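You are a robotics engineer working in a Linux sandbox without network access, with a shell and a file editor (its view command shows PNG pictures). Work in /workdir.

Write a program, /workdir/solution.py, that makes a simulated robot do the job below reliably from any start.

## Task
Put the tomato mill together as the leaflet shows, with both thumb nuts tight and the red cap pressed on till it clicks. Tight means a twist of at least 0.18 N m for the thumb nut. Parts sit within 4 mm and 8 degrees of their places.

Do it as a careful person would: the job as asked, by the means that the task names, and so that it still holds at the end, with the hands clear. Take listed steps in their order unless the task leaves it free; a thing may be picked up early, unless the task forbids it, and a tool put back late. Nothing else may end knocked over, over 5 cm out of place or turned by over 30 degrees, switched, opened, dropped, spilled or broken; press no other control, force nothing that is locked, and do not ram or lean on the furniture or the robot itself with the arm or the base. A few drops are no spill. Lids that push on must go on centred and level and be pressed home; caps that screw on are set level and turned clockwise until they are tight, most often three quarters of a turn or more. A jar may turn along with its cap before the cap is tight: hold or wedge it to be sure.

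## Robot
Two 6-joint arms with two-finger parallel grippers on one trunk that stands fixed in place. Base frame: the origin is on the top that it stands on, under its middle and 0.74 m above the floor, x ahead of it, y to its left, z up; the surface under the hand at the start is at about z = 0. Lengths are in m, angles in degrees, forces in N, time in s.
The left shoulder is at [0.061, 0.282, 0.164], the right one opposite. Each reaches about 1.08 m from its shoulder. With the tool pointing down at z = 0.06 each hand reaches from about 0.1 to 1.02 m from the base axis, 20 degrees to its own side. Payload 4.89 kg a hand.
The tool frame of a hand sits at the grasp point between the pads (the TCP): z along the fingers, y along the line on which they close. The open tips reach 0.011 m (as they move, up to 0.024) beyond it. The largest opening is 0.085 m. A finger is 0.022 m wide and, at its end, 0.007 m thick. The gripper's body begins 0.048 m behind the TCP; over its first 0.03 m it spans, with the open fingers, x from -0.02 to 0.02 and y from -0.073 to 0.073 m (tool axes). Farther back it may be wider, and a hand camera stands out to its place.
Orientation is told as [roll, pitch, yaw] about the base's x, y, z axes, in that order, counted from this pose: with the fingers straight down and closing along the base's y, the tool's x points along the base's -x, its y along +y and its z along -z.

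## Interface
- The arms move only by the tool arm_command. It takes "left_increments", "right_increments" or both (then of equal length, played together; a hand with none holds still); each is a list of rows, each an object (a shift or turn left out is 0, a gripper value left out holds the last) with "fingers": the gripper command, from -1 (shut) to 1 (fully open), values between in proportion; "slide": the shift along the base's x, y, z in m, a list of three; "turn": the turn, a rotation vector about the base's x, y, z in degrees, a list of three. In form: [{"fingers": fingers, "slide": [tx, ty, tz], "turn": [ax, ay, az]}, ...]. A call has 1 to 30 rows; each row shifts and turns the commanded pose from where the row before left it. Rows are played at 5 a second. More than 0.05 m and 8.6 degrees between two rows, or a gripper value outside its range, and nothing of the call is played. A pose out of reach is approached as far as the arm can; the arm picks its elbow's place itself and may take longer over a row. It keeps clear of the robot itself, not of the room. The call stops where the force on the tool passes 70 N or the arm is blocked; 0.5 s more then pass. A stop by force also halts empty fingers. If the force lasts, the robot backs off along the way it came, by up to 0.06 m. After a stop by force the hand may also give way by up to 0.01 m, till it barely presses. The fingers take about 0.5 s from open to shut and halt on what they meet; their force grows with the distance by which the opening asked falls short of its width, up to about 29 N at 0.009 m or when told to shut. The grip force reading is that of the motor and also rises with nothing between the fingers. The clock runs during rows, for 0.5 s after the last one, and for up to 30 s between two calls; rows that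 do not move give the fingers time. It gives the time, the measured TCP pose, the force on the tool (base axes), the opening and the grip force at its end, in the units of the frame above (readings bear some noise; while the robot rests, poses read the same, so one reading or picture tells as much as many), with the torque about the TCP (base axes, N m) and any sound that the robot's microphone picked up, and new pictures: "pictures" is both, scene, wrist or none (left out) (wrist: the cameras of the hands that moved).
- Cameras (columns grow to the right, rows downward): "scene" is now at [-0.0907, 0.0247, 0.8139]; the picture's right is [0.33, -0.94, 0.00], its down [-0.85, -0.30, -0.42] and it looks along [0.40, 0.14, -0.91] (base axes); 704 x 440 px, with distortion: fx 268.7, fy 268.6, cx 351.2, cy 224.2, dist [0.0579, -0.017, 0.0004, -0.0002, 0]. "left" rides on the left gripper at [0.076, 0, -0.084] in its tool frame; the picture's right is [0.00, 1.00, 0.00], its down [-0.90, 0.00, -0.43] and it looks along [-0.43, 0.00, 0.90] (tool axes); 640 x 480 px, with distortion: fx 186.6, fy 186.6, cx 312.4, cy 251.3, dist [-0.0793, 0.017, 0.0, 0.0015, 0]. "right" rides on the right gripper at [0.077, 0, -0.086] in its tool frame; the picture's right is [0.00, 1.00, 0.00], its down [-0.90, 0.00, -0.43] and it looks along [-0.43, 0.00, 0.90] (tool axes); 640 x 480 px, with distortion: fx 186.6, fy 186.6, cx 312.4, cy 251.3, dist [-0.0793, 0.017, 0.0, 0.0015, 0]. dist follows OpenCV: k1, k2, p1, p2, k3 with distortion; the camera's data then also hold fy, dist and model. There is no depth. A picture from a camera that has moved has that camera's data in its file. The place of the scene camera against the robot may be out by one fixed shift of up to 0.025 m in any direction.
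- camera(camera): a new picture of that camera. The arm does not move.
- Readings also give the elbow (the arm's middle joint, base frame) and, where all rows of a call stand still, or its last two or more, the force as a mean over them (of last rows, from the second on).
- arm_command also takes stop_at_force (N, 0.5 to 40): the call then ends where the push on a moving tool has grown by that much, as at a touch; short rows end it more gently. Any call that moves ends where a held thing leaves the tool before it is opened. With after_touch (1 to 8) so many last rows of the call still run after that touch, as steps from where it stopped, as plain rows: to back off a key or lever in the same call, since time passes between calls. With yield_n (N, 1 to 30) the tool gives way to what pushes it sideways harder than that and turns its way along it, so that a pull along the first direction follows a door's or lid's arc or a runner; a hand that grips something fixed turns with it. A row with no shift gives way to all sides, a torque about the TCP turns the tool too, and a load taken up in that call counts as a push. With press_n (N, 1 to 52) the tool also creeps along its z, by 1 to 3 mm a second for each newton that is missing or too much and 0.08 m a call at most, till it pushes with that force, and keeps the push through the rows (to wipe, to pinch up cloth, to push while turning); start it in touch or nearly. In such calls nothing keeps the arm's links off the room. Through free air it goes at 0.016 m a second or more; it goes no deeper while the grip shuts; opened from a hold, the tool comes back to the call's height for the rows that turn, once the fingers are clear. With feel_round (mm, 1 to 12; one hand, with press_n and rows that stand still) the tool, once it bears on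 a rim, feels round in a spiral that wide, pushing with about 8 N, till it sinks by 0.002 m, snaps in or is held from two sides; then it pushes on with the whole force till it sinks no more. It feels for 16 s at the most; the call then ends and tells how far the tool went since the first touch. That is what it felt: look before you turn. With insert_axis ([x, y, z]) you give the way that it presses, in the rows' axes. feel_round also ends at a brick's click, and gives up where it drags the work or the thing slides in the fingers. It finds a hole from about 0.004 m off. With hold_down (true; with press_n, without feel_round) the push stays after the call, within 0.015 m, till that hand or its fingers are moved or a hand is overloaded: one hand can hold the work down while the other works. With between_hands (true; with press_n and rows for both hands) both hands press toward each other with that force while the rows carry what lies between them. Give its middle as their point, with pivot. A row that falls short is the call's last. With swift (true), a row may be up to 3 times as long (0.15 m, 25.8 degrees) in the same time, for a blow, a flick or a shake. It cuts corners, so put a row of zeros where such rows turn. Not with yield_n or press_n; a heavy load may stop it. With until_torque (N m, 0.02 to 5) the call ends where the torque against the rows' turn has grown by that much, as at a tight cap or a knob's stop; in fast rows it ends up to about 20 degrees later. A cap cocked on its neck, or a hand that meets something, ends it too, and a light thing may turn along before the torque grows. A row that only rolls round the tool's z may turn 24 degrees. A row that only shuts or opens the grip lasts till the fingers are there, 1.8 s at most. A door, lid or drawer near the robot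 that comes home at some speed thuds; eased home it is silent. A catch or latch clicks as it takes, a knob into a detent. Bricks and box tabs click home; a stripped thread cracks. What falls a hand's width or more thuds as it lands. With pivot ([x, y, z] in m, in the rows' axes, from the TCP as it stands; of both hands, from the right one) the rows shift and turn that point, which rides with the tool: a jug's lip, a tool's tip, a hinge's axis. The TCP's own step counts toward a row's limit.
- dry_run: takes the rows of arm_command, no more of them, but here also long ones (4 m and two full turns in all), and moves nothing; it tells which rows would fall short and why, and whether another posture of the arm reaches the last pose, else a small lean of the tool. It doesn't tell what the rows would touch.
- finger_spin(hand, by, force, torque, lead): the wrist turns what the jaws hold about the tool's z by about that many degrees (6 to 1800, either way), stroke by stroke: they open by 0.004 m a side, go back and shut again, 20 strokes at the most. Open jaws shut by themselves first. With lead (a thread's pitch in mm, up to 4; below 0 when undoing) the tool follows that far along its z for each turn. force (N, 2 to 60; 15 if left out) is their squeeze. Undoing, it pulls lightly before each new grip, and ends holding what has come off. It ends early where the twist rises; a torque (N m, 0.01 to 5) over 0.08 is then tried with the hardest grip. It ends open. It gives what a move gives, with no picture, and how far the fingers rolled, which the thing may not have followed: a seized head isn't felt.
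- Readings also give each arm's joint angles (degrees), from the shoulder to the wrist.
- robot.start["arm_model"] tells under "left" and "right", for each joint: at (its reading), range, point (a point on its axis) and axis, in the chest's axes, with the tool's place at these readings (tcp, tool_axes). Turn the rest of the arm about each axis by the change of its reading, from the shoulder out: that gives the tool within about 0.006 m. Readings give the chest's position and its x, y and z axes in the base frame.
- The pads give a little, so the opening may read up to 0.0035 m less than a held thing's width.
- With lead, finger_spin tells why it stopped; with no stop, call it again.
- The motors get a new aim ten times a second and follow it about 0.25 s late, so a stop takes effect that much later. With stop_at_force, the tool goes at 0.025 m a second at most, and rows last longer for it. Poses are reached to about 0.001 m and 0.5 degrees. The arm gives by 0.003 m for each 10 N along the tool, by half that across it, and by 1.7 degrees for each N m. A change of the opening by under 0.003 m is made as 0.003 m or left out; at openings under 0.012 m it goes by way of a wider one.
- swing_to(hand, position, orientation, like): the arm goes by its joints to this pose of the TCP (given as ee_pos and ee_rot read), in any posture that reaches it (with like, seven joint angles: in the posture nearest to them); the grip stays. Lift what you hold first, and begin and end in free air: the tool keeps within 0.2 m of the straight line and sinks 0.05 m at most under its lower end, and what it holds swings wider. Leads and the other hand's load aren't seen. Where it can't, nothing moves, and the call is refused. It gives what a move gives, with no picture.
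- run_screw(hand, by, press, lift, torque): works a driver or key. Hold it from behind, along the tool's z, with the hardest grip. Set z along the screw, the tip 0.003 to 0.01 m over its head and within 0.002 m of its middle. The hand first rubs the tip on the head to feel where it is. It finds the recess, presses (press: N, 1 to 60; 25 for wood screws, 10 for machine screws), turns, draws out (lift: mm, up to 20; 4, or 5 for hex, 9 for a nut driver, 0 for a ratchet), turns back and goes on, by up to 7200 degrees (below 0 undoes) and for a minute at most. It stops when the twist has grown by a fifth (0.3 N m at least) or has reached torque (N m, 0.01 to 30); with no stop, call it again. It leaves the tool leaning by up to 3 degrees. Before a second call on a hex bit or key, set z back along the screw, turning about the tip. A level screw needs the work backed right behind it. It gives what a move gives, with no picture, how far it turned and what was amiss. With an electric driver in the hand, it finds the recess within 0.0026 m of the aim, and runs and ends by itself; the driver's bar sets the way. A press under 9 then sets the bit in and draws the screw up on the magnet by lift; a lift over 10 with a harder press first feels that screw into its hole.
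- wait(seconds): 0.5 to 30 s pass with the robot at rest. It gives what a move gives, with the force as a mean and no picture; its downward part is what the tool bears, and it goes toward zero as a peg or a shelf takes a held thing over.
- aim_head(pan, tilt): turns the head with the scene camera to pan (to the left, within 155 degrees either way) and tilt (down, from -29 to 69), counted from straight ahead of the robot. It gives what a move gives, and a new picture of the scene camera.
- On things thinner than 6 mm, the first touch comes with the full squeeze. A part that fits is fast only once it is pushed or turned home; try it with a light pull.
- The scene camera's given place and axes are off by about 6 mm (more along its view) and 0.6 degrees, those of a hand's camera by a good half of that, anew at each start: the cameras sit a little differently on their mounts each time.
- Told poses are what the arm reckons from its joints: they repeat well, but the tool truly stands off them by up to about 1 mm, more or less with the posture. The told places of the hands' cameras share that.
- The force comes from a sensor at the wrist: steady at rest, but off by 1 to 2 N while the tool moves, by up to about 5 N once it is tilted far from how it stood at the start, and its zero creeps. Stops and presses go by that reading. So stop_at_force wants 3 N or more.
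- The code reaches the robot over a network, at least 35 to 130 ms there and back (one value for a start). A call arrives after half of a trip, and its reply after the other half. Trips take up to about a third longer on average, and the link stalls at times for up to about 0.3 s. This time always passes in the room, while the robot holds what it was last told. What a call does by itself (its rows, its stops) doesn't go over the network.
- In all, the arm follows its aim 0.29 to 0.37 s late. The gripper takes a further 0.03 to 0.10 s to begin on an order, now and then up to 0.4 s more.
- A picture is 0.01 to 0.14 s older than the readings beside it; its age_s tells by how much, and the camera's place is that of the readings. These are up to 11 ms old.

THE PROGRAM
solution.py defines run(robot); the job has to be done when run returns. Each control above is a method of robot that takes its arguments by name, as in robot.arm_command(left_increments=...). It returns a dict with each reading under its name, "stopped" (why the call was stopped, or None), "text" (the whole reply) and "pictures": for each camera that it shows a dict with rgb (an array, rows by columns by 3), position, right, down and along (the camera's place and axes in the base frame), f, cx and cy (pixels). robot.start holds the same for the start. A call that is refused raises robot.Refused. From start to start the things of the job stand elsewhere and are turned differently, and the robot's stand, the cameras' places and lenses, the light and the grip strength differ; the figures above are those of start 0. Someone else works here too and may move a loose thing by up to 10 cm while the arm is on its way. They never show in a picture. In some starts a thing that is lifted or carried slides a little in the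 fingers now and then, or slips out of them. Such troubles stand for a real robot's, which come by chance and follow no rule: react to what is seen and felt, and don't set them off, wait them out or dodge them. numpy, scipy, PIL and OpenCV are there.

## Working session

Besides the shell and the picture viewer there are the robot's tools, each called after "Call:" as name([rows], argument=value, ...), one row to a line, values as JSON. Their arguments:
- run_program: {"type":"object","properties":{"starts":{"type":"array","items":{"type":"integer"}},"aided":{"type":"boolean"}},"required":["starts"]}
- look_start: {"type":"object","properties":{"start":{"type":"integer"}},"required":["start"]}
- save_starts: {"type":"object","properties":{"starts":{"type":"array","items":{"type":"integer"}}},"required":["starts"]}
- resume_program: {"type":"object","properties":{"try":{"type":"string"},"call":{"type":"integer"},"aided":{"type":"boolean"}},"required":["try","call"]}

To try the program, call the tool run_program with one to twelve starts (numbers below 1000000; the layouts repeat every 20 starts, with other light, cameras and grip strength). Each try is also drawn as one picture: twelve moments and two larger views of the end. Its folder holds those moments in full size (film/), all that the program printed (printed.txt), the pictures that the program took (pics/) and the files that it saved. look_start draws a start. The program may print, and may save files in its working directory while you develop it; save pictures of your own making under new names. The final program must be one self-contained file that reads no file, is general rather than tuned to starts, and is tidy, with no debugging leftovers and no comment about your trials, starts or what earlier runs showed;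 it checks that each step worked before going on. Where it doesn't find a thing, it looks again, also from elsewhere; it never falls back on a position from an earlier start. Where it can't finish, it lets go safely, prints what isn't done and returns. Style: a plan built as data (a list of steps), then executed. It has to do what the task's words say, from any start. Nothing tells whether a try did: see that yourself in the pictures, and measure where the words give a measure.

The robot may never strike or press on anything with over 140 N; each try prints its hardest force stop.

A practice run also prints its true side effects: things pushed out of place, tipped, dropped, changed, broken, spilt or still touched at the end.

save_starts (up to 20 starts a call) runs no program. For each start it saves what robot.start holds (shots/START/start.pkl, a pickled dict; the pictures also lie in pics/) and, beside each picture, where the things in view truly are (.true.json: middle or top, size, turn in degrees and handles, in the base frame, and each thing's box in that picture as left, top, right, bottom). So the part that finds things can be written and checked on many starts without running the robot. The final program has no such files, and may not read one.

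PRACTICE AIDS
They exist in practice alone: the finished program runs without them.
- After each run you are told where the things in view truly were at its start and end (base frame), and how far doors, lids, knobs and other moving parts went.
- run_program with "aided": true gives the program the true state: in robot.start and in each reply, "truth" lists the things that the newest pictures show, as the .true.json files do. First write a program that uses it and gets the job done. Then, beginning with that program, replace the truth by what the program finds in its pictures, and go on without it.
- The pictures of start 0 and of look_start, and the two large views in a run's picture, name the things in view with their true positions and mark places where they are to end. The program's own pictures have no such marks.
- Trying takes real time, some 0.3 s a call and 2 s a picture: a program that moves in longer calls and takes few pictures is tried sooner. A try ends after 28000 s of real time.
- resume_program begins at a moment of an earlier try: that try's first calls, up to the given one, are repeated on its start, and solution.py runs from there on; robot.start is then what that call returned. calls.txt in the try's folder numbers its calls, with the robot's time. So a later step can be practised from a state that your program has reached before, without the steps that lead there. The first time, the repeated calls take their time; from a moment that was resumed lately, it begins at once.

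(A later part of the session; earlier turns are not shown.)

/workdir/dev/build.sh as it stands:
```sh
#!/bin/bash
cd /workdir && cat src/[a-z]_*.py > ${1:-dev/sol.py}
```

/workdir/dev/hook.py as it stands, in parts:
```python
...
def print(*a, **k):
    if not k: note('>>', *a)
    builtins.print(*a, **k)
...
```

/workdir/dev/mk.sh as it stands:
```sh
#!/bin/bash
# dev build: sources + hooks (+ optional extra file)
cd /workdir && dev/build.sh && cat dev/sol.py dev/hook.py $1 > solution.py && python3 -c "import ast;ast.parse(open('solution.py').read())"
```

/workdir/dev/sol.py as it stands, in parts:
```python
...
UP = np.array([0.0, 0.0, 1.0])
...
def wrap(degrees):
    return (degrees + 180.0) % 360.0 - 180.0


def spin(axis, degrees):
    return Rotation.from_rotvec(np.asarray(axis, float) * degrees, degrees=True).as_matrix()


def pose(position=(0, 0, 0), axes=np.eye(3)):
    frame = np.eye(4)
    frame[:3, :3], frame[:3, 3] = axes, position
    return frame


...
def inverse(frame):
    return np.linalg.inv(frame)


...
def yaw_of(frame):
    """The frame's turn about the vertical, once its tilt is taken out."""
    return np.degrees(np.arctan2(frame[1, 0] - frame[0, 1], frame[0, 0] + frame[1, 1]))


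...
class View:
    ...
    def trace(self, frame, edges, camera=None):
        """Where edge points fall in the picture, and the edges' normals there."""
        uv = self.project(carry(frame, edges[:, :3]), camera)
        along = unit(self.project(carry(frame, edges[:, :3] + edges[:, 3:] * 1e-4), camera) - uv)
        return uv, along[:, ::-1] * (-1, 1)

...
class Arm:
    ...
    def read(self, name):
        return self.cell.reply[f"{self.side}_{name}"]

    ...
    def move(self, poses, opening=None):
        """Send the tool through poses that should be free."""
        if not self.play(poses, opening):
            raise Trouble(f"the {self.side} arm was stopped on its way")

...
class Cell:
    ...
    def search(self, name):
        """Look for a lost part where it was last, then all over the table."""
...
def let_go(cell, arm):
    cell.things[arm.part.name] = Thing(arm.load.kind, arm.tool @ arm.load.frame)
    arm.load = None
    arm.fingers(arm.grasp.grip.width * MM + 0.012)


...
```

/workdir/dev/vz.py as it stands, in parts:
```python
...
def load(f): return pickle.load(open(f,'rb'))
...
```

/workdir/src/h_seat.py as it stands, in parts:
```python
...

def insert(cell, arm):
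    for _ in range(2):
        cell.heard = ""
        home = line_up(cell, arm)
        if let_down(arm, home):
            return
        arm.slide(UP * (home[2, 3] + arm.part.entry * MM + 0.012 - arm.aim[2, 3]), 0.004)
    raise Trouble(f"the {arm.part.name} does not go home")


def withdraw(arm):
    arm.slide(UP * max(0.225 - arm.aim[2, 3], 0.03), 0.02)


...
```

Call:
run_program(starts=[54,55,56,57,58,59,60,61,62,63,64,65], aided=true)

```text
start 54: the program ran to its end; ended at 476 s after 216 calls; force stops 0; side effects: none; picture: runs/026_start54/film.png
truly, at the start (base frame, m): sieve plate middle [0.117, 0.212, 0.01], turned -90.0 degrees; mill paddle middle [0.37, 0.246, 0.059], turned -78.0 degrees; coil spring middle [0.413, 0.099, 0.016], turned -61.0 degrees; mill bridge middle [0.369, -0.188, 0.016], turned -18.0 degrees; mill crank middle [0.094, -0.274, 0.023], turned 73.0 degrees; thumb nut middle [0.384, -0.329, 0.008], turned -163.0 degrees; thumb nut middle [0.315, -0.28, 0.008], turned 76.0 degrees; crank cap middle [0.252, 0.314, 0.009], turned 52.0 degrees; leaflet middle [0.606, 0.025, 0.133], turned -88.0 degrees; mill bowl middle [0.29, 0.0, 0.077], turned -90.0 degrees; bridge holder middle [0.369, -0.188, 0.006], turned -108.0 degrees
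truly, at the end (base frame, m): sieve plate middle [0.289, -0.001, 0.08], turned -119.0 degrees; mill paddle middle [0.291, 0.003, 0.121], turned -87.0 degrees; coil spring middle [0.291, 0.003, 0.114], turned 178.0 degrees; mill bridge middle [0.254, -0.015, 0.134], turned 80.0 degrees; mill crank middle [0.027, -0.146, 0.013], turned 55.0 degrees; thumb nut middle [0.313, 0.046, 0.092], turned -127.0 degrees; thumb nut middle [0.42, -0.181, 0.012], turned 102.0 degrees; crank cap middle [0.273, 0.163, 0.009], turned 31.0 degrees; mill bowl middle [0.29, 0.0, 0.077], turned -90.0 degrees; paddle holder middle [0.37, 0.246, 0.014], turned -78.0 degrees; leaflet middle [0.606, 0.025, 0.133], turned -88.0 degrees; bridge holder middle [0.38, -0.185, 0.006], turned -106.0 degrees

start 55: the program ran to its end; ended at 387 s after 202 calls; force stops 0; side effects: none; picture: runs/026_start55/film.png
truly, at the start (base frame, m): sieve plate middle [0.068, 0.179, 0.01], turned 52.0 degrees; mill paddle middle [0.418, 0.165, 0.052], turned 81.0 degrees; coil spring middle [0.306, 0.31, 0.016], turned -111.0 degrees; mill bridge middle [0.388, -0.265, 0.016], turned -15.0 degrees; mill crank middle [0.302, -0.422, 0.023], turned -134.0 degrees; thumb nut middle [0.416, -0.019, 0.008], turned -74.0 degrees; thumb nut middle [0.219, -0.24, 0.008], turned -9.0 degrees; crank cap middle [0.222, 0.152, 0.009], turned 124.0 degrees; leaflet middle [0.604, 0.069, 0.133], turned -89.0 degrees; bridge holder middle [0.388, -0.265, 0.006], turned -105.0 degrees; mill bowl middle [0.29, -0.05, 0.077], turned -90.0 degrees; paddle holder middle [0.368, 0.175, 0.014], turned -98.0 degrees
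truly, at the end (base frame, m): sieve plate middle [0.29, -0.05, 0.08], turned 67.0 degrees; mill paddle middle [0.29, -0.05, 0.12], turned -89.0 degrees; coil spring middle [0.289, -0.05, 0.113], turned -154.0 degrees; mill bridge middle [0.29, -0.051, 0.134], turned -90.0 degrees; mill crank middle [0.39, -0.31, 0.027], turned -116.0 degrees; thumb nut middle [0.186, -0.236, 0.012], turned 82.0 degrees; thumb nut middle [0.22, -0.239, 0.008], turned 7.0 degrees; crank cap middle [0.294, 0.125, 0.011], turned -155.0 degrees; mill bowl middle [0.29, -0.05, 0.077], turned -90.0 degrees; paddle holder middle [0.368, 0.175, 0.014], turned -98.0 degrees; leaflet middle [0.604, 0.069, 0.133], turned -89.0 degrees

start 56: the program ran to its end; ended at 467 s after 232 calls; force stops 0; side effects: none; picture: runs/026_start56/film.png
truly, at the start (base frame, m): sieve plate middle [0.192, 0.381, 0.01], turned -93.0 degrees; mill paddle middle [0.457, 0.292, 0.044], turned 162.0 degrees; coil spring middle [0.148, 0.193, 0.016], turned -131.0 degrees; mill bridge middle [0.319, -0.076, 0.016], turned -14.0 degrees; mill crank middle [0.217, -0.298, 0.023], turned -99.0 degrees; thumb nut middle [0.433, -0.214, 0.008], turned 91.0 degrees; thumb nut middle [0.265, -0.195, 0.008], turned 168.0 degrees; crank cap middle [0.337, 0.458, 0.009], turned 43.0 degrees; leaflet middle [0.639, 0.058, 0.133], turned -90.0 degrees; mill bowl middle [0.34, 0.1, 0.077], turned -90.0 degrees; bridge holder middle [0.319, -0.076, 0.006], turned -104.0 degrees; paddle holder middle [0.387, 0.298, 0.014], turned -130.0 degrees
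truly, at the end (base frame, m): sieve plate middle [0.34, 0.1, 0.08], turned -157.0 degrees; mill paddle middle [0.34, 0.1, 0.12], turned -90.0 degrees; coil spring middle [0.34, 0.1, 0.113], turned -161.0 degrees; mill bridge middle [0.34, 0.1, 0.134], turned 90.0 degrees; mill crank middle [0.291, -0.244, 0.023], turned -80.0 degrees; thumb nut middle [0.309, 0.221, 0.008], turned 105.0 degrees; thumb nut middle [0.26, -0.157, 0.008], turned -159.0 degrees; crank cap middle [0.303, 0.421, 0.011], turned 131.0 degrees; paddle holder middle [0.387, 0.298, 0.014], turned -130.0 degrees; mill bowl middle [0.34, 0.1, 0.077], turned -90.0 degrees; leaflet middle [0.639, 0.058, 0.133], turned -90.0 degrees
Trouble in 'sieve': the sieve is not between the fingers.
Trouble in 'bridge': it slipped out of the fingers.
Trouble in 'bridge': the fingers met something at the bridge.

start 57: the program ran to its end; ended at 399 s after 194 calls; force stops 0; side effects: none; picture: runs/026_start57/film.png
truly, at the start (base frame, m): sieve plate middle [0.339, 0.241, 0.01], turned 62.0 degrees; mill paddle middle [0.542, 0.318, 0.044], turned -85.0 degrees; coil spring middle [0.244, 0.404, 0.016], turned -104.0 degrees; mill bridge middle [0.399, -0.229, 0.016], turned -32.0 degrees; mill crank middle [0.487, -0.068, 0.023], turned 120.0 degrees; thumb nut middle [0.124, -0.079, 0.008], turned -113.0 degrees; thumb nut middle [0.184, -0.284, 0.008], turned -138.0 degrees; crank cap middle [0.464, 0.422, 0.009], turned -131.0 degrees; mill bowl middle [0.34, 0.0, 0.077], turned -90.0 degrees; leaflet middle [0.679, -0.007, 0.133], turned -94.0 degrees; paddle holder middle [0.484, 0.196, 0.014], turned -77.0 degrees; bridge holder middle [0.399, -0.229, 0.006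], turned -122.0 degrees
truly, at the end (base frame, m): sieve plate middle [0.34, 0.0, 0.08], turned 22.0 degrees; mill paddle middle [0.343, 0.002, 0.121], turned -91.0 degrees; coil spring middle [0.343, 0.002, 0.114], turned 45.0 degrees; mill bridge middle [0.409, -0.157, 0.077], turned -56.0 degrees; mill crank middle [0.503, 0.02, 0.013], turned -101.0 degrees; thumb nut middle [0.32, -0.035, 0.081], turned 78.0 degrees; thumb nut middle [0.374, 0.031, 0.092], turned -100.0 degrees; crank cap middle [0.466, 0.222, 0.017], turned -165.0 degrees; paddle holder middle [0.484, 0.196, 0.014], turned -77.0 degrees; mill bowl middle [0.34, 0.0, 0.077], turned -90.0 degrees; leaflet middle [0.679, -0.007, 0.133], turned -94.0 degrees
Trouble in 'sieve': the sieve is not between the fingers.

start 58: the program ran to its end; ended at 351 s after 167 calls; force stops 0; side effects: none; picture: runs/026_start58/film.png
truly, at the start (base frame, m): sieve plate middle [0.23, 0.223, 0.01], turned 15.0 degrees; mill paddle middle [0.477, 0.316, 0.044], turned 173.0 degrees; coil spring middle [0.339, 0.334, 0.016], turned -69.0 degrees; mill bridge middle [0.344, -0.188, 0.016], turned 12.0 degrees; mill crank middle [0.274, -0.347, 0.023], turned 100.0 degrees; thumb nut middle [0.157, -0.249, 0.008], turned -1.0 degrees; thumb nut middle [0.356, -0.283, 0.008], turned 131.0 degrees; crank cap middle [0.492, 0.114, 0.009], turned -5.0 degrees; leaflet middle [0.664, -0.11, 0.133], turned -77.0 degrees; paddle holder middle [0.435, 0.205, 0.014], turned -90.0 degrees; mill bowl middle [0.34, 0.0, 0.077], turned -90.0 degrees; bridge holder middle [0.344, -0.188, 0.006], turned -78.0 degrees
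truly, at the end (base frame, m): sieve plate middle [0.34, 0.0, 0.08], turned -15.0 degrees; mill paddle middle [0.462, 0.117, 0.044], turned -157.0 degrees; coil spring middle [0.353, 0.328, 0.011], turned 10.0 degrees; mill bridge middle [0.301, -0.255, 0.004], turned 13.0 degrees; mill crank middle [0.167, -0.257, 0.015], turned 32.0 degrees; thumb nut middle [0.171, -0.241, 0.008], turned -5.0 degrees; thumb nut middle [0.344, 0.02, 0.085], turned 171.0 degrees; crank cap middle [0.564, 0.157, 0.009], turned -50.0 degrees; mill bowl middle [0.34, 0.0, 0.077], turned -90.0 degrees; paddle holder middle [0.435, 0.208, 0.014], turned -91.0 degrees; leaflet middle [0.664, -0.11, 0.133], turned -77.0 degrees; bridge holder middle [0.343, -0.19, 0.006], turned -75.0 degrees

start 59: the program ran to its end; ended at 354 s after 183 calls; force stops 0; side effects: none; picture: runs/026_start59/film.png
truly, at the start (base frame, m): sieve plate middle [0.18, 0.208, 0.01], turned -102.0 degrees; mill paddle middle [0.381, 0.172, 0.051], turned 145.0 degrees; coil spring middle [0.114, 0.074, 0.016], turned 10.0 degrees; mill bridge middle [0.365, -0.235, 0.016], turned 2.0 degrees; mill crank middle [0.204, -0.479, 0.023], turned 37.0 degrees; thumb nut middle [0.133, -0.198, 0.008], turned 145.0 degrees; thumb nut middle [0.069, -0.276, 0.008], turned -17.0 degrees; crank cap middle [0.378, 0.301, 0.009], turned -21.0 degrees; mill bowl middle [0.24, -0.05, 0.077], turned -90.0 degrees; leaflet middle [0.605, 0.04, 0.133], turned -89.0 degrees; bridge holder middle [0.365, -0.235, 0.006], turned -88.0 degrees; paddle holder middle [0.338, 0.192, 0.014], turned -92.0 degrees
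truly, at the end (base frame, m): sieve plate middle [0.24, -0.05, 0.08], turned -127.0 degrees; mill paddle middle [0.241, -0.047, 0.121], turned -91.0 degrees; coil spring middle [0.24, -0.047, 0.114], turned 57.0 degrees; mill bridge middle [0.277, -0.051, 0.134], turned -90.0 degrees; mill crank middle [0.228, -0.315, 0.023], turned 141.0 degrees; thumb nut middle [0.271, -0.134, 0.146], turned 154.0 degrees; thumb nut middle [0.247, -0.017, 0.092], turned -56.0 degrees; crank cap middle [0.345, 0.078, 0.009], turned -58.0 degrees; mill bowl middle [0.24, -0.05, 0.077], turned -90.0 degrees; paddle holder middle [0.338, 0.192, 0.014], turned -92.0 degrees; leaflet middle [0.605, 0.04, 0.133], turned -89.0 degrees; bridge holder middle [0.365, -0.235, 0.006], turned -88.0 degrees

start 60: the program ran to its end; ended at 421 s after 202 calls; force stops 0; side effects: none; picture: runs/026_start60/film.png
truly, at the start (base frame, m): sieve plate middle [0.117, 0.209, 0.01], turned 178.0 degrees; mill paddle middle [0.369, 0.238, 0.059], turned -82.0 degrees; coil spring middle [0.233, 0.428, 0.016], turned -149.0 degrees; mill bridge middle [0.192, -0.157, 0.016], turned -14.0 degrees; mill crank middle [0.243, -0.306, 0.023], turned 23.0 degrees; thumb nut middle [0.381, -0.189, 0.008], turned -105.0 degrees; thumb nut middle [0.388, -0.343, 0.008], turned 178.0 degrees; crank cap middle [0.587, 0.223, 0.009], turned -54.0 degrees; leaflet middle [0.587, -0.029, 0.133], turned -87.0 degrees; paddle holder middle [0.369, 0.238, 0.014], turned -82.0 degrees; mill bowl middle [0.29, 0.05, 0.077], turned -90.0 degrees
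truly, at the end (base frame, m): sieve plate middle [0.29, 0.05, 0.08], turned 159.0 degrees; mill paddle middle [0.29, 0.05, 0.12], turned -90.0 degrees; coil spring middle [0.289, 0.05, 0.113], turned 151.0 degrees; mill bridge middle [0.25, 0.033, 0.134], turned 83.0 degrees; mill crank middle [0.144, 0.056, 0.013], turned -105.0 degrees; thumb nut middle [0.381, -0.189, 0.008], turned -85.0 degrees; thumb nut middle [0.423, -0.188, 0.008], turned -145.0 degrees; crank cap middle [0.563, 0.245, 0.011], turned 11.0 degrees; leaflet middle [0.587, -0.029, 0.133], turned -87.0 degrees; paddle holder middle [0.369, 0.238, 0.014], turned -82.0 degrees; mill bowl middle [0.29, 0.05, 0.077], turned -90.0 degrees

start 61: the program ran to its end; ended at 379 s after 180 calls; force stops 0; side effects: none; picture: runs/026_start61/film.png
truly, at the start (base frame, m): sieve plate middle [0.247, 0.406, 0.01], turned 25.0 degrees; mill paddle middle [0.497, 0.349, 0.044], turned 106.0 degrees; coil spring middle [0.204, 0.14, 0.016], turned 150.0 degrees; mill bridge middle [0.348, -0.13, 0.016], turned 4.0 degrees; mill crank middle [0.561, 0.075, 0.023], turned -114.0 degrees; thumb nut middle [0.329, -0.26, 0.008], turned 114.0 degrees; thumb nut middle [0.562, -0.046, 0.008], turned -57.0 degrees; crank cap middle [0.311, 0.223, 0.009], turned 117.0 degrees; leaflet middle [0.71, 0.036, 0.133], turned -90.0 degrees; mill bowl middle [0.34, 0.05, 0.077], turned -90.0 degrees; bridge holder middle [0.348, -0.13, 0.006], turned -86.0 degrees; paddle holder middle [0.473, 0.254, 0.014], turned -77.0 degrees
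truly, at the end (base frame, m): sieve plate middle [0.34, 0.051, 0.08], turned -170.0 degrees; mill paddle middle [0.344, 0.002, 0.127], turned 100.0 degrees; coil spring middle [0.245, 0.119, 0.016], turned -47.0 degrees; mill bridge middle [0.348, -0.13, 0.016], turned 4.0 degrees; mill crank middle [0.571, 0.119, 0.013], turned -91.0 degrees; thumb nut middle [0.358, -0.131, 0.028], turned 109.0 degrees; thumb nut middle [0.609, 0.261, 0.012], turned 83.0 degrees; crank cap middle [0.431, 0.189, 0.011], turned 35.0 degrees; mill bowl middle [0.34, 0.05, 0.077], turned -90.0 degrees; paddle holder middle [0.473, 0.254, 0.014], turned -77.0 degrees; leaflet middle [0.71, 0.036, 0.133], turned -90.0 degrees; bridge holder middle [0.348, -0.13, 0.006], turned -86.0 degrees

start 62: the program ran to its end; ended at 467 s after 224 calls; force stops 0; side effects: none; picture: runs/026_start62/film.png
truly, at the start (base frame, m): sieve plate middle [0.293, 0.354, 0.01], turned 119.0 degrees; mill paddle middle [0.463, 0.356, 0.044], turned -55.0 degrees; coil spring middle [0.198, 0.109, 0.016], turned 151.0 degrees; mill bridge middle [0.299, -0.19, 0.016], turned -15.0 degrees; mill crank middle [0.52, -0.388, 0.023], turned -131.0 degrees; thumb nut middle [0.438, -0.267, 0.008], turned 69.0 degrees; thumb nut middle [0.239, -0.357, 0.008], turned -157.0 degrees; crank cap middle [0.484, 0.107, 0.009], turned 77.0 degrees; leaflet middle [0.642, -0.058, 0.133], turned -85.0 degrees; mill bowl middle [0.34, 0.0, 0.077], turned -90.0 degrees; paddle holder middle [0.435, 0.205, 0.014], turned -90.0 degrees
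truly, at the end (base frame, m): sieve plate middle [0.341, 0.0, 0.08], turned 59.0 degrees; mill paddle middle [0.34, 0.0, 0.12], turned -89.0 degrees; coil spring middle [0.341, 0.001, 0.113], turned 150.0 degrees; mill bridge middle [0.26, -0.189, 0.01], turned -84.0 degrees; mill crank middle [0.295, -0.064, 0.103], turned -131.0 degrees; thumb nut middle [0.504, 0.107, 0.008], turned 36.0 degrees; thumb nut middle [0.282, -0.192, 0.012], turned 98.0 degrees; crank cap middle [0.574, 0.377, 0.009], turned 70.0 degrees; paddle holder middle [0.435, 0.205, 0.014], turned -90.0 degrees; leaflet middle [0.643, -0.058, 0.133], turned -85.0 degrees

start 63: the program ran to its end; ended at 398 s after 184 calls; force stops 0; side effects: none; picture: runs/026_start63/film.png
truly, at the start (base frame, m): sieve plate middle [0.177, 0.287, 0.01], turned 2.0 degrees; mill paddle middle [0.391, 0.154, 0.044], turned 9.0 degrees; coil spring middle [0.231, 0.426, 0.016], turned -137.0 degrees; mill bridge middle [0.192, -0.126, 0.016], turned -12.0 degrees; mill crank middle [0.242, -0.257, 0.023], turned -84.0 degrees; thumb nut middle [0.35, -0.241, 0.008], turned -124.0 degrees; thumb nut middle [0.109, -0.232, 0.008], turned 64.0 degrees; crank cap middle [0.358, 0.372, 0.009], turned 112.0 degrees; leaflet middle [0.579, -0.021, 0.133], turned -87.0 degrees; mill bowl middle [0.24, 0.05, 0.077], turned -90.0 degrees
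truly, at the end (base frame, m): sieve plate middle [0.245, 0.039, 0.07], turned 69.0 degrees; mill paddle middle [0.512, 0.196, 0.027], turned -144.0 degrees; coil spring middle [0.223, 0.085, 0.083], turned -174.0 degrees; mill bridge middle [0.192, -0.124, 0.016], turned -13.0 degrees; mill crank middle [0.208, -0.089, 0.023], turned -139.0 degrees; thumb nut middle [0.203, 0.064, 0.081], turned -16.0 degrees; thumb nut middle [0.246, -0.041, 0.012], turned -92.0 degrees; crank cap middle [0.297, 0.185, 0.011], turned 41.0 degrees; mill bowl middle [0.24, 0.05, 0.077], turned -90.0 degrees; paddle holder middle [0.335, 0.255, 0.014], turned -90.0 degrees; leaflet middle [0.579, -0.021, 0.133], turned -87.0 degrees; bridge holder middle [0.192, -0.126, 0.006], turned -102.0 degrees

start 64: the program ran to its end; ended at 475 s after 228 calls; force stops 0; side effects: none; picture: runs/026_start64/film.png
truly, at the start (base frame, m): sieve plate middle [0.221, 0.403, 0.01], turned -153.0 degrees; mill paddle middle [0.411, 0.4, 0.044], turned -84.0 degrees; coil spring middle [0.437, 0.177, 0.016], turned 134.0 degrees; mill bridge middle [0.24, -0.175, 0.016], turned 14.0 degrees; mill crank middle [0.504, -0.375, 0.023], turned 88.0 degrees; thumb nut middle [0.299, -0.305, 0.008], turned 132.0 degrees; thumb nut middle [0.07, -0.169, 0.008], turned -93.0 degrees; crank cap middle [0.511, 0.253, 0.009], turned -77.0 degrees; leaflet middle [0.613, -0.027, 0.133], turned -77.0 degrees; paddle holder middle [0.385, 0.255, 0.014], turned -90.0 degrees; mill bowl middle [0.29, 0.05, 0.077], turned -90.0 degrees; bridge holder middle [0.24, -0.175, 0.006], turned -76.0 degrees
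truly, at the end (base frame, m): sieve plate middle [0.29, 0.05, 0.08], turned 112.0 degrees; mill paddle middle [0.29, 0.05, 0.12], turned -91.0 degrees; coil spring middle [0.29, 0.051, 0.113], turned 119.0 degrees; mill bridge middle [0.29, 0.05, 0.134], turned -90.0 degrees; mill crank middle [0.071, -0.219, 0.023], turned -162.0 degrees; thumb nut middle [0.319, -0.045, 0.008], turned 173.0 degrees; thumb nut middle [0.254, 0.04, 0.087], turned -98.0 degrees; crank cap middle [0.491, 0.231, 0.009], turned -88.0 degrees; paddle holder middle [0.385, 0.255, 0.014], turned -90.0 degrees; mill bowl middle [0.29, 0.05, 0.077], turned -90.0 degrees; leaflet middle [0.613, -0.027, 0.133], turned -77.0 degrees

start 65: the program ran to its end; ended at 382 s after 174 calls; force stops 0; side effects: none; picture: runs/026_start65/film.png
truly, at the start (base frame, m): sieve plate middle [0.22, 0.354, 0.01], turned 114.0 degrees; mill paddle middle [0.492, 0.418, 0.044], turned 10.0 degrees; coil spring middle [0.328, 0.385, 0.016], turned 77.0 degrees; mill bridge middle [0.37, -0.085, 0.016], turned 0.0 degrees; mill crank middle [0.333, -0.185, 0.023], turned -70.0 degrees; thumb nut middle [0.225, -0.161, 0.008], turned 150.0 degrees; thumb nut middle [0.514, -0.167, 0.008], turned -70.0 degrees; crank cap middle [0.566, 0.255, 0.009], turned -152.0 degrees; leaflet middle [0.703, 0.12, 0.133], turned -89.0 degrees; mill bowl middle [0.34, 0.1, 0.077], turned -90.0 degrees; bridge holder middle [0.37, -0.085, 0.006], turned -90.0 degrees; paddle holder middle [0.435, 0.305, 0.014], turned -90.0 degrees
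truly, at the end (base frame, m): sieve plate middle [0.34, 0.1, 0.08], turned 38.0 degrees; mill paddle middle [0.458, 0.271, 0.024], turned 33.0 degrees; coil spring middle [0.324, 0.193, 0.146], turned 59.0 degrees; mill bridge middle [0.37, -0.083, 0.016], turned -2.0 degrees; mill crank middle [0.28, -0.156, 0.013], turned -62.0 degrees; thumb nut middle [0.304, -0.003, 0.008], turned 169.0 degrees; thumb nut middle [0.503, -0.095, 0.008], turned -54.0 degrees; crank cap middle [0.552, 0.254, 0.009], turned -157.0 degrees; leaflet middle [0.703, 0.12, 0.133], turned -89.0 degrees; mill bowl middle [0.34, 0.1, 0.077], turned -90.0 degrees; paddle holder middle [0.439, 0.336, 0.014], turned -74.0 degrees; bridge holder middle [0.37, -0.085, 0.006], turned -90.0 degrees
```

```bash
cd /workdir
python3 - <<'E'
import glob,re,numpy as np
rows=[]
for f in sorted(glob.glob('/workdir/runs/026_*/trace.txt')):
    bowl=None
    for l in open(f):
        m=re.search(r'survey cpu \S+ bowl \[(.*?)\]',l)
        if m: bowl=np.array(m[1].split(),float)
        if l.startswith('DROP'):
            a,b,c,d=l.split('|');t=eval(d);p=np.array(re.search(r'\[(.*?)\]',c)[1].split(),float)
            rows.append((a.split()[-1],p[2],f[-12:-10],np.hypot(*(p-bowl)[:2]),t and '%s tilt %d moved %d rb %d'%(np.round(np.array(t['centre'])*1000).astype(int),t['tilt'],np.hypot(*(np.array(t['centre'])*1000-p)[:2]),np.hypot(*(np.array(t['centre'])*1000-bowl)[:2]))))
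for r in sorted(rows): print('%-6s h%3d s%s r%3d %s'%r)
E
grep -h -B3 'Trouble' runs/026_start5[67]/trace.txt | cut -c1-150
```

```text
bridge h128 s65 r188 [371 -88  16] tilt 0 moved 2 rb 190
bridge h153 s63 r170 [ 193 -123   16] tilt 0 moved 9 rb 179
bridge h184 s59 r 35 [277 -51 134] tilt 0 moved 2 rb 37
bridge h184 s60 r 35 [252  33 134] tilt 0 moved 17 rb 41
bridge h199 s58 r122 [ 301 -255    4] tilt 0 moved 148 rb 258
bridge h200 s62 r115 [ 260 -189   10] tilt 177 moved 108 rb 205
bridge h201 s54 r 25 [255 -15 134] tilt 180 moved 12 rb 37
bridge h201 s57 r 98 [ 409 -157   77] tilt 144 moved 74 rb 171
cap    h 48 s56 r316 [303 421  11] tilt 85 moved 61 rb 323
cap    h 97 s64 r240 [491 231   9] tilt 0 moved 32 rb 270
cap    h121 s57 r225 [466 222  17] tilt 0 moved 31 rb 255
cap    h122 s65 r211 [552 254   9] tilt 0 moved 52 rb 262
cap    h145 s55 r212 [294 125  11] tilt 90 moved 77 rb 176
cap    h169 s62 r150 [574 377   9] tilt 0 moved 304 rb 443
cap    h170 s59 r155 [345  78   9] tilt 0 moved 10 rb 165
cap    h193 s54 r153 [273 163   9] tilt 0 moved 12 rb 164
cap    h194 s63 r130 [297 185  11] tilt 134 moved 40 rb 146
cap    h217 s61 r 90 [431 189  11] tilt 85 moved 100 rb 166
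cap    h241 s60 r314 [563 245  11] tilt 85 moved 45 rb 336
crank  h 64 s59 r230 [ 228 -315   23] tilt 0 moved 41 rb 265
crank  h 65 s56 r358 [ 291 -244   23] tilt 0 moved 33 rb 347
crank  h135 s55 r250 [ 390 -310   27] tilt 5 moved 66 rb 277
crank  h135 s58 r204 [ 167 -257   15] tilt 115 moved 129 rb 310
crank  h136 s65 r258 [ 280 -156   13] tilt 87 moved 55 rb 262
crank  h160 s61 r168 [571 119  13] tilt 87 moved 93 rb 241
crank  h207 s60 r117 [144  56  13] tilt 87 moved 141 rb 146
crank  h207 s63 r157 [208 -89  23] tilt 91 moved 68 rb 142
crank  h208 s54 r118 [  27 -146   13] tilt 87 moved 207 rb 300
crank  h208 s57 r 81 [503  20  13] tilt 87 moved 113 rb 164
crank  h232 s62 r 48 [295 -64 103] tilt 143 moved 31 rb 78
crank  h232 s64 r 59 [  71 -219   23] tilt 0 moved 288 rb 346
nut    h 72 s60 r248 [ 423 -188    8] tilt 0 moved 26 rb 271
nut    h 96 s58 r253 [ 173 -240    8] tilt 0 moved 44 rb 292
nut    h 96 s60 r255 [ 381 -189    8] tilt 0 moved 1 rb 254
nut    h 96 s65 r219 [503 -95   8] tilt 0 moved 38 rb 254
nut    h120 s56 r241 [ 260 -157    8] tilt 180 moved 35 rb 269
nut    h168 s54 r179 [ 420 -181   12] tilt 65 moved 108 rb 222
nut    h168 s55 r177 [ 220 -239    8] tilt 0 moved 27 rb 200
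nut    h169 s61 r163 [ 358 -131   28] tilt 0 moved 19 rb 181
nut    h188 s56 r123 [309 221   8] tilt 0 moved 1 rb 124
nut    h188 s57 r 80 [320 -35  81] tilt 0 moved 61 rb 40
nut    h188 s59 r 89 [ 271 -134  146] tilt 0 moved 1 rb 89
nut    h188 s62 r133 [504 107   8] tilt 0 moved 148 rb 195
nut    h188 s63 r 90 [246 -41  12] tilt 90 moved 24 rb 91
nut    h188 s64 r 80 [319 -45   8] tilt 0 moved 18 rb 99
nut    h188 s65 r 80 [304  -3   8] tilt 0 moved 28 rb 109
nut    h192 s58 r109 [344  20  85] tilt 90 moved 89 rb 20
nut    h192 s61 r108 [609 261  12] tilt 90 moved 240 rb 341
nut    h192 s62 r134 [ 282 -192   12] tilt 90 moved 90 rb 200
nut    h192 s63 r 69 [203  64  81] tilt 102 moved 102 rb 38
nut    h216 s54 r 73 [313  46  92] tilt 36 moved 26 rb 52
nut    h216 s57 r 32 [374  31  92] tilt 171 moved 19 rb 46
nut    h216 s59 r 50 [247 -17  92] tilt 172 moved 16 rb 33
nut    h216 s64 r 16 [254  40  87] tilt 174 moved 36 rb 37
paddle h202 s63 r137 [512 196  27] tilt 119 moved 177 rb 309
paddle h226 s58 r137 [462 117  44] tilt 14 moved 47 rb 168
paddle h226 s65 r 78 [458 271  24] tilt 120 moved 129 rb 207
paddle h227 s61 r 64 [344   2 127] tilt 81 moved 94 rb 48
sieve  h189 s63 r 34 [245  39  70] tilt 165 moved 45 rb 12
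spring h 80 s58 r264 [353 328  11] tilt 90 moved 67 rb 328
spring h200 s61 r 58 [245 119  16] tilt 180 moved 61 rb 117
spring h200 s63 r 55 [224  87  85] tilt 124 moved 16 rb 39
spring h201 s65 r 60 [324 193 146] tilt 0 moved 36 rb 94
[34] survey cpu 18 bowl [340. 100.   0.] m0.00; leaflet [547.  59.   0.] m0.85; bridge [319. -75.  12.] m0.78; bridge holder [319. -75.   0.] m0.00; p
[34] grasp sieve right (0, 0, 12) turn 165 lean 9 cost 2.9
[43] recheck sieve [191.95 381.53   0.  ] yaw 0.00 tilt 0.0 m0.73
>> Trouble in 'sieve': the sieve is not between the fingers.
--
[113] grasp bridge right (-22, 0, 4) turn 0 lean 0 cost 4.5
[116] recheck bridge [319.16 -76.53  12.49] yaw -14.04 tilt 0.0 m0.84
   [121 t=248] stopped in row 3 (right hand): the held thing left the tool
>> Trouble in 'bridge': it slipped out of the fingers.
--
[129] grasp bridge right (22, 0, 4) turn 0 lean 0 cost 4.3
[132] recheck bridge [318.8  -77.86  12.36] yaw -13.54 tilt 0.0 m0.84
   [134 t=273] stopped in row 6 (right hand): touch
>> Trouble in 'bridge': the fingers met something at the bridge.
--
[34] survey cpu 24 bowl [340.  -0.   0.] m0.00; leaflet [585.   1.   0.] m0.75; bridge [ 400. -230.   11.] m0.75; bridge holder [ 400. -230.    0.] m0
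[34] grasp sieve left (0, 0, 12) turn 345 lean 0 cost 0.0
[37] recheck sieve [339.24 240.79   0.  ] yaw 0.00 tilt 0.0 m0.75
>> Trouble in 'sieve': the sieve is not between the fingers.
```

```bash
cd /workdir; python3 - <<'E'
p='/workdir/src/h_seat.py';s=open(p).read()
s=s.replace('''def withdraw(arm):''','''def turn_true(cell, arm):
    """Turn the held part about its axis till it points along the bridge; the paddle goes round with it."""
    held = arm.aim @ arm.load.frame
    turn = pose(axes=spin(UP, wrap(yaw_of(cell.things["bowl"].frame) - yaw_of(held))))
    arm.move([held @ turn @ inverse(arm.load.frame)])
    cell.things["paddle"].frame = cell.things["paddle"].frame @ turn


def withdraw(arm):''')
s=s.replace('''    insert(cell, arm)
    let_go(cell, arm)
''','''    insert(cell, arm)
    if part.guide and len(part.yaws) == 1:
        turn_true(cell, arm)
    let_go(cell, arm)
''')
open(p,'w').write(s)
E
dev/mk.sh
```

```text
(no output)
```

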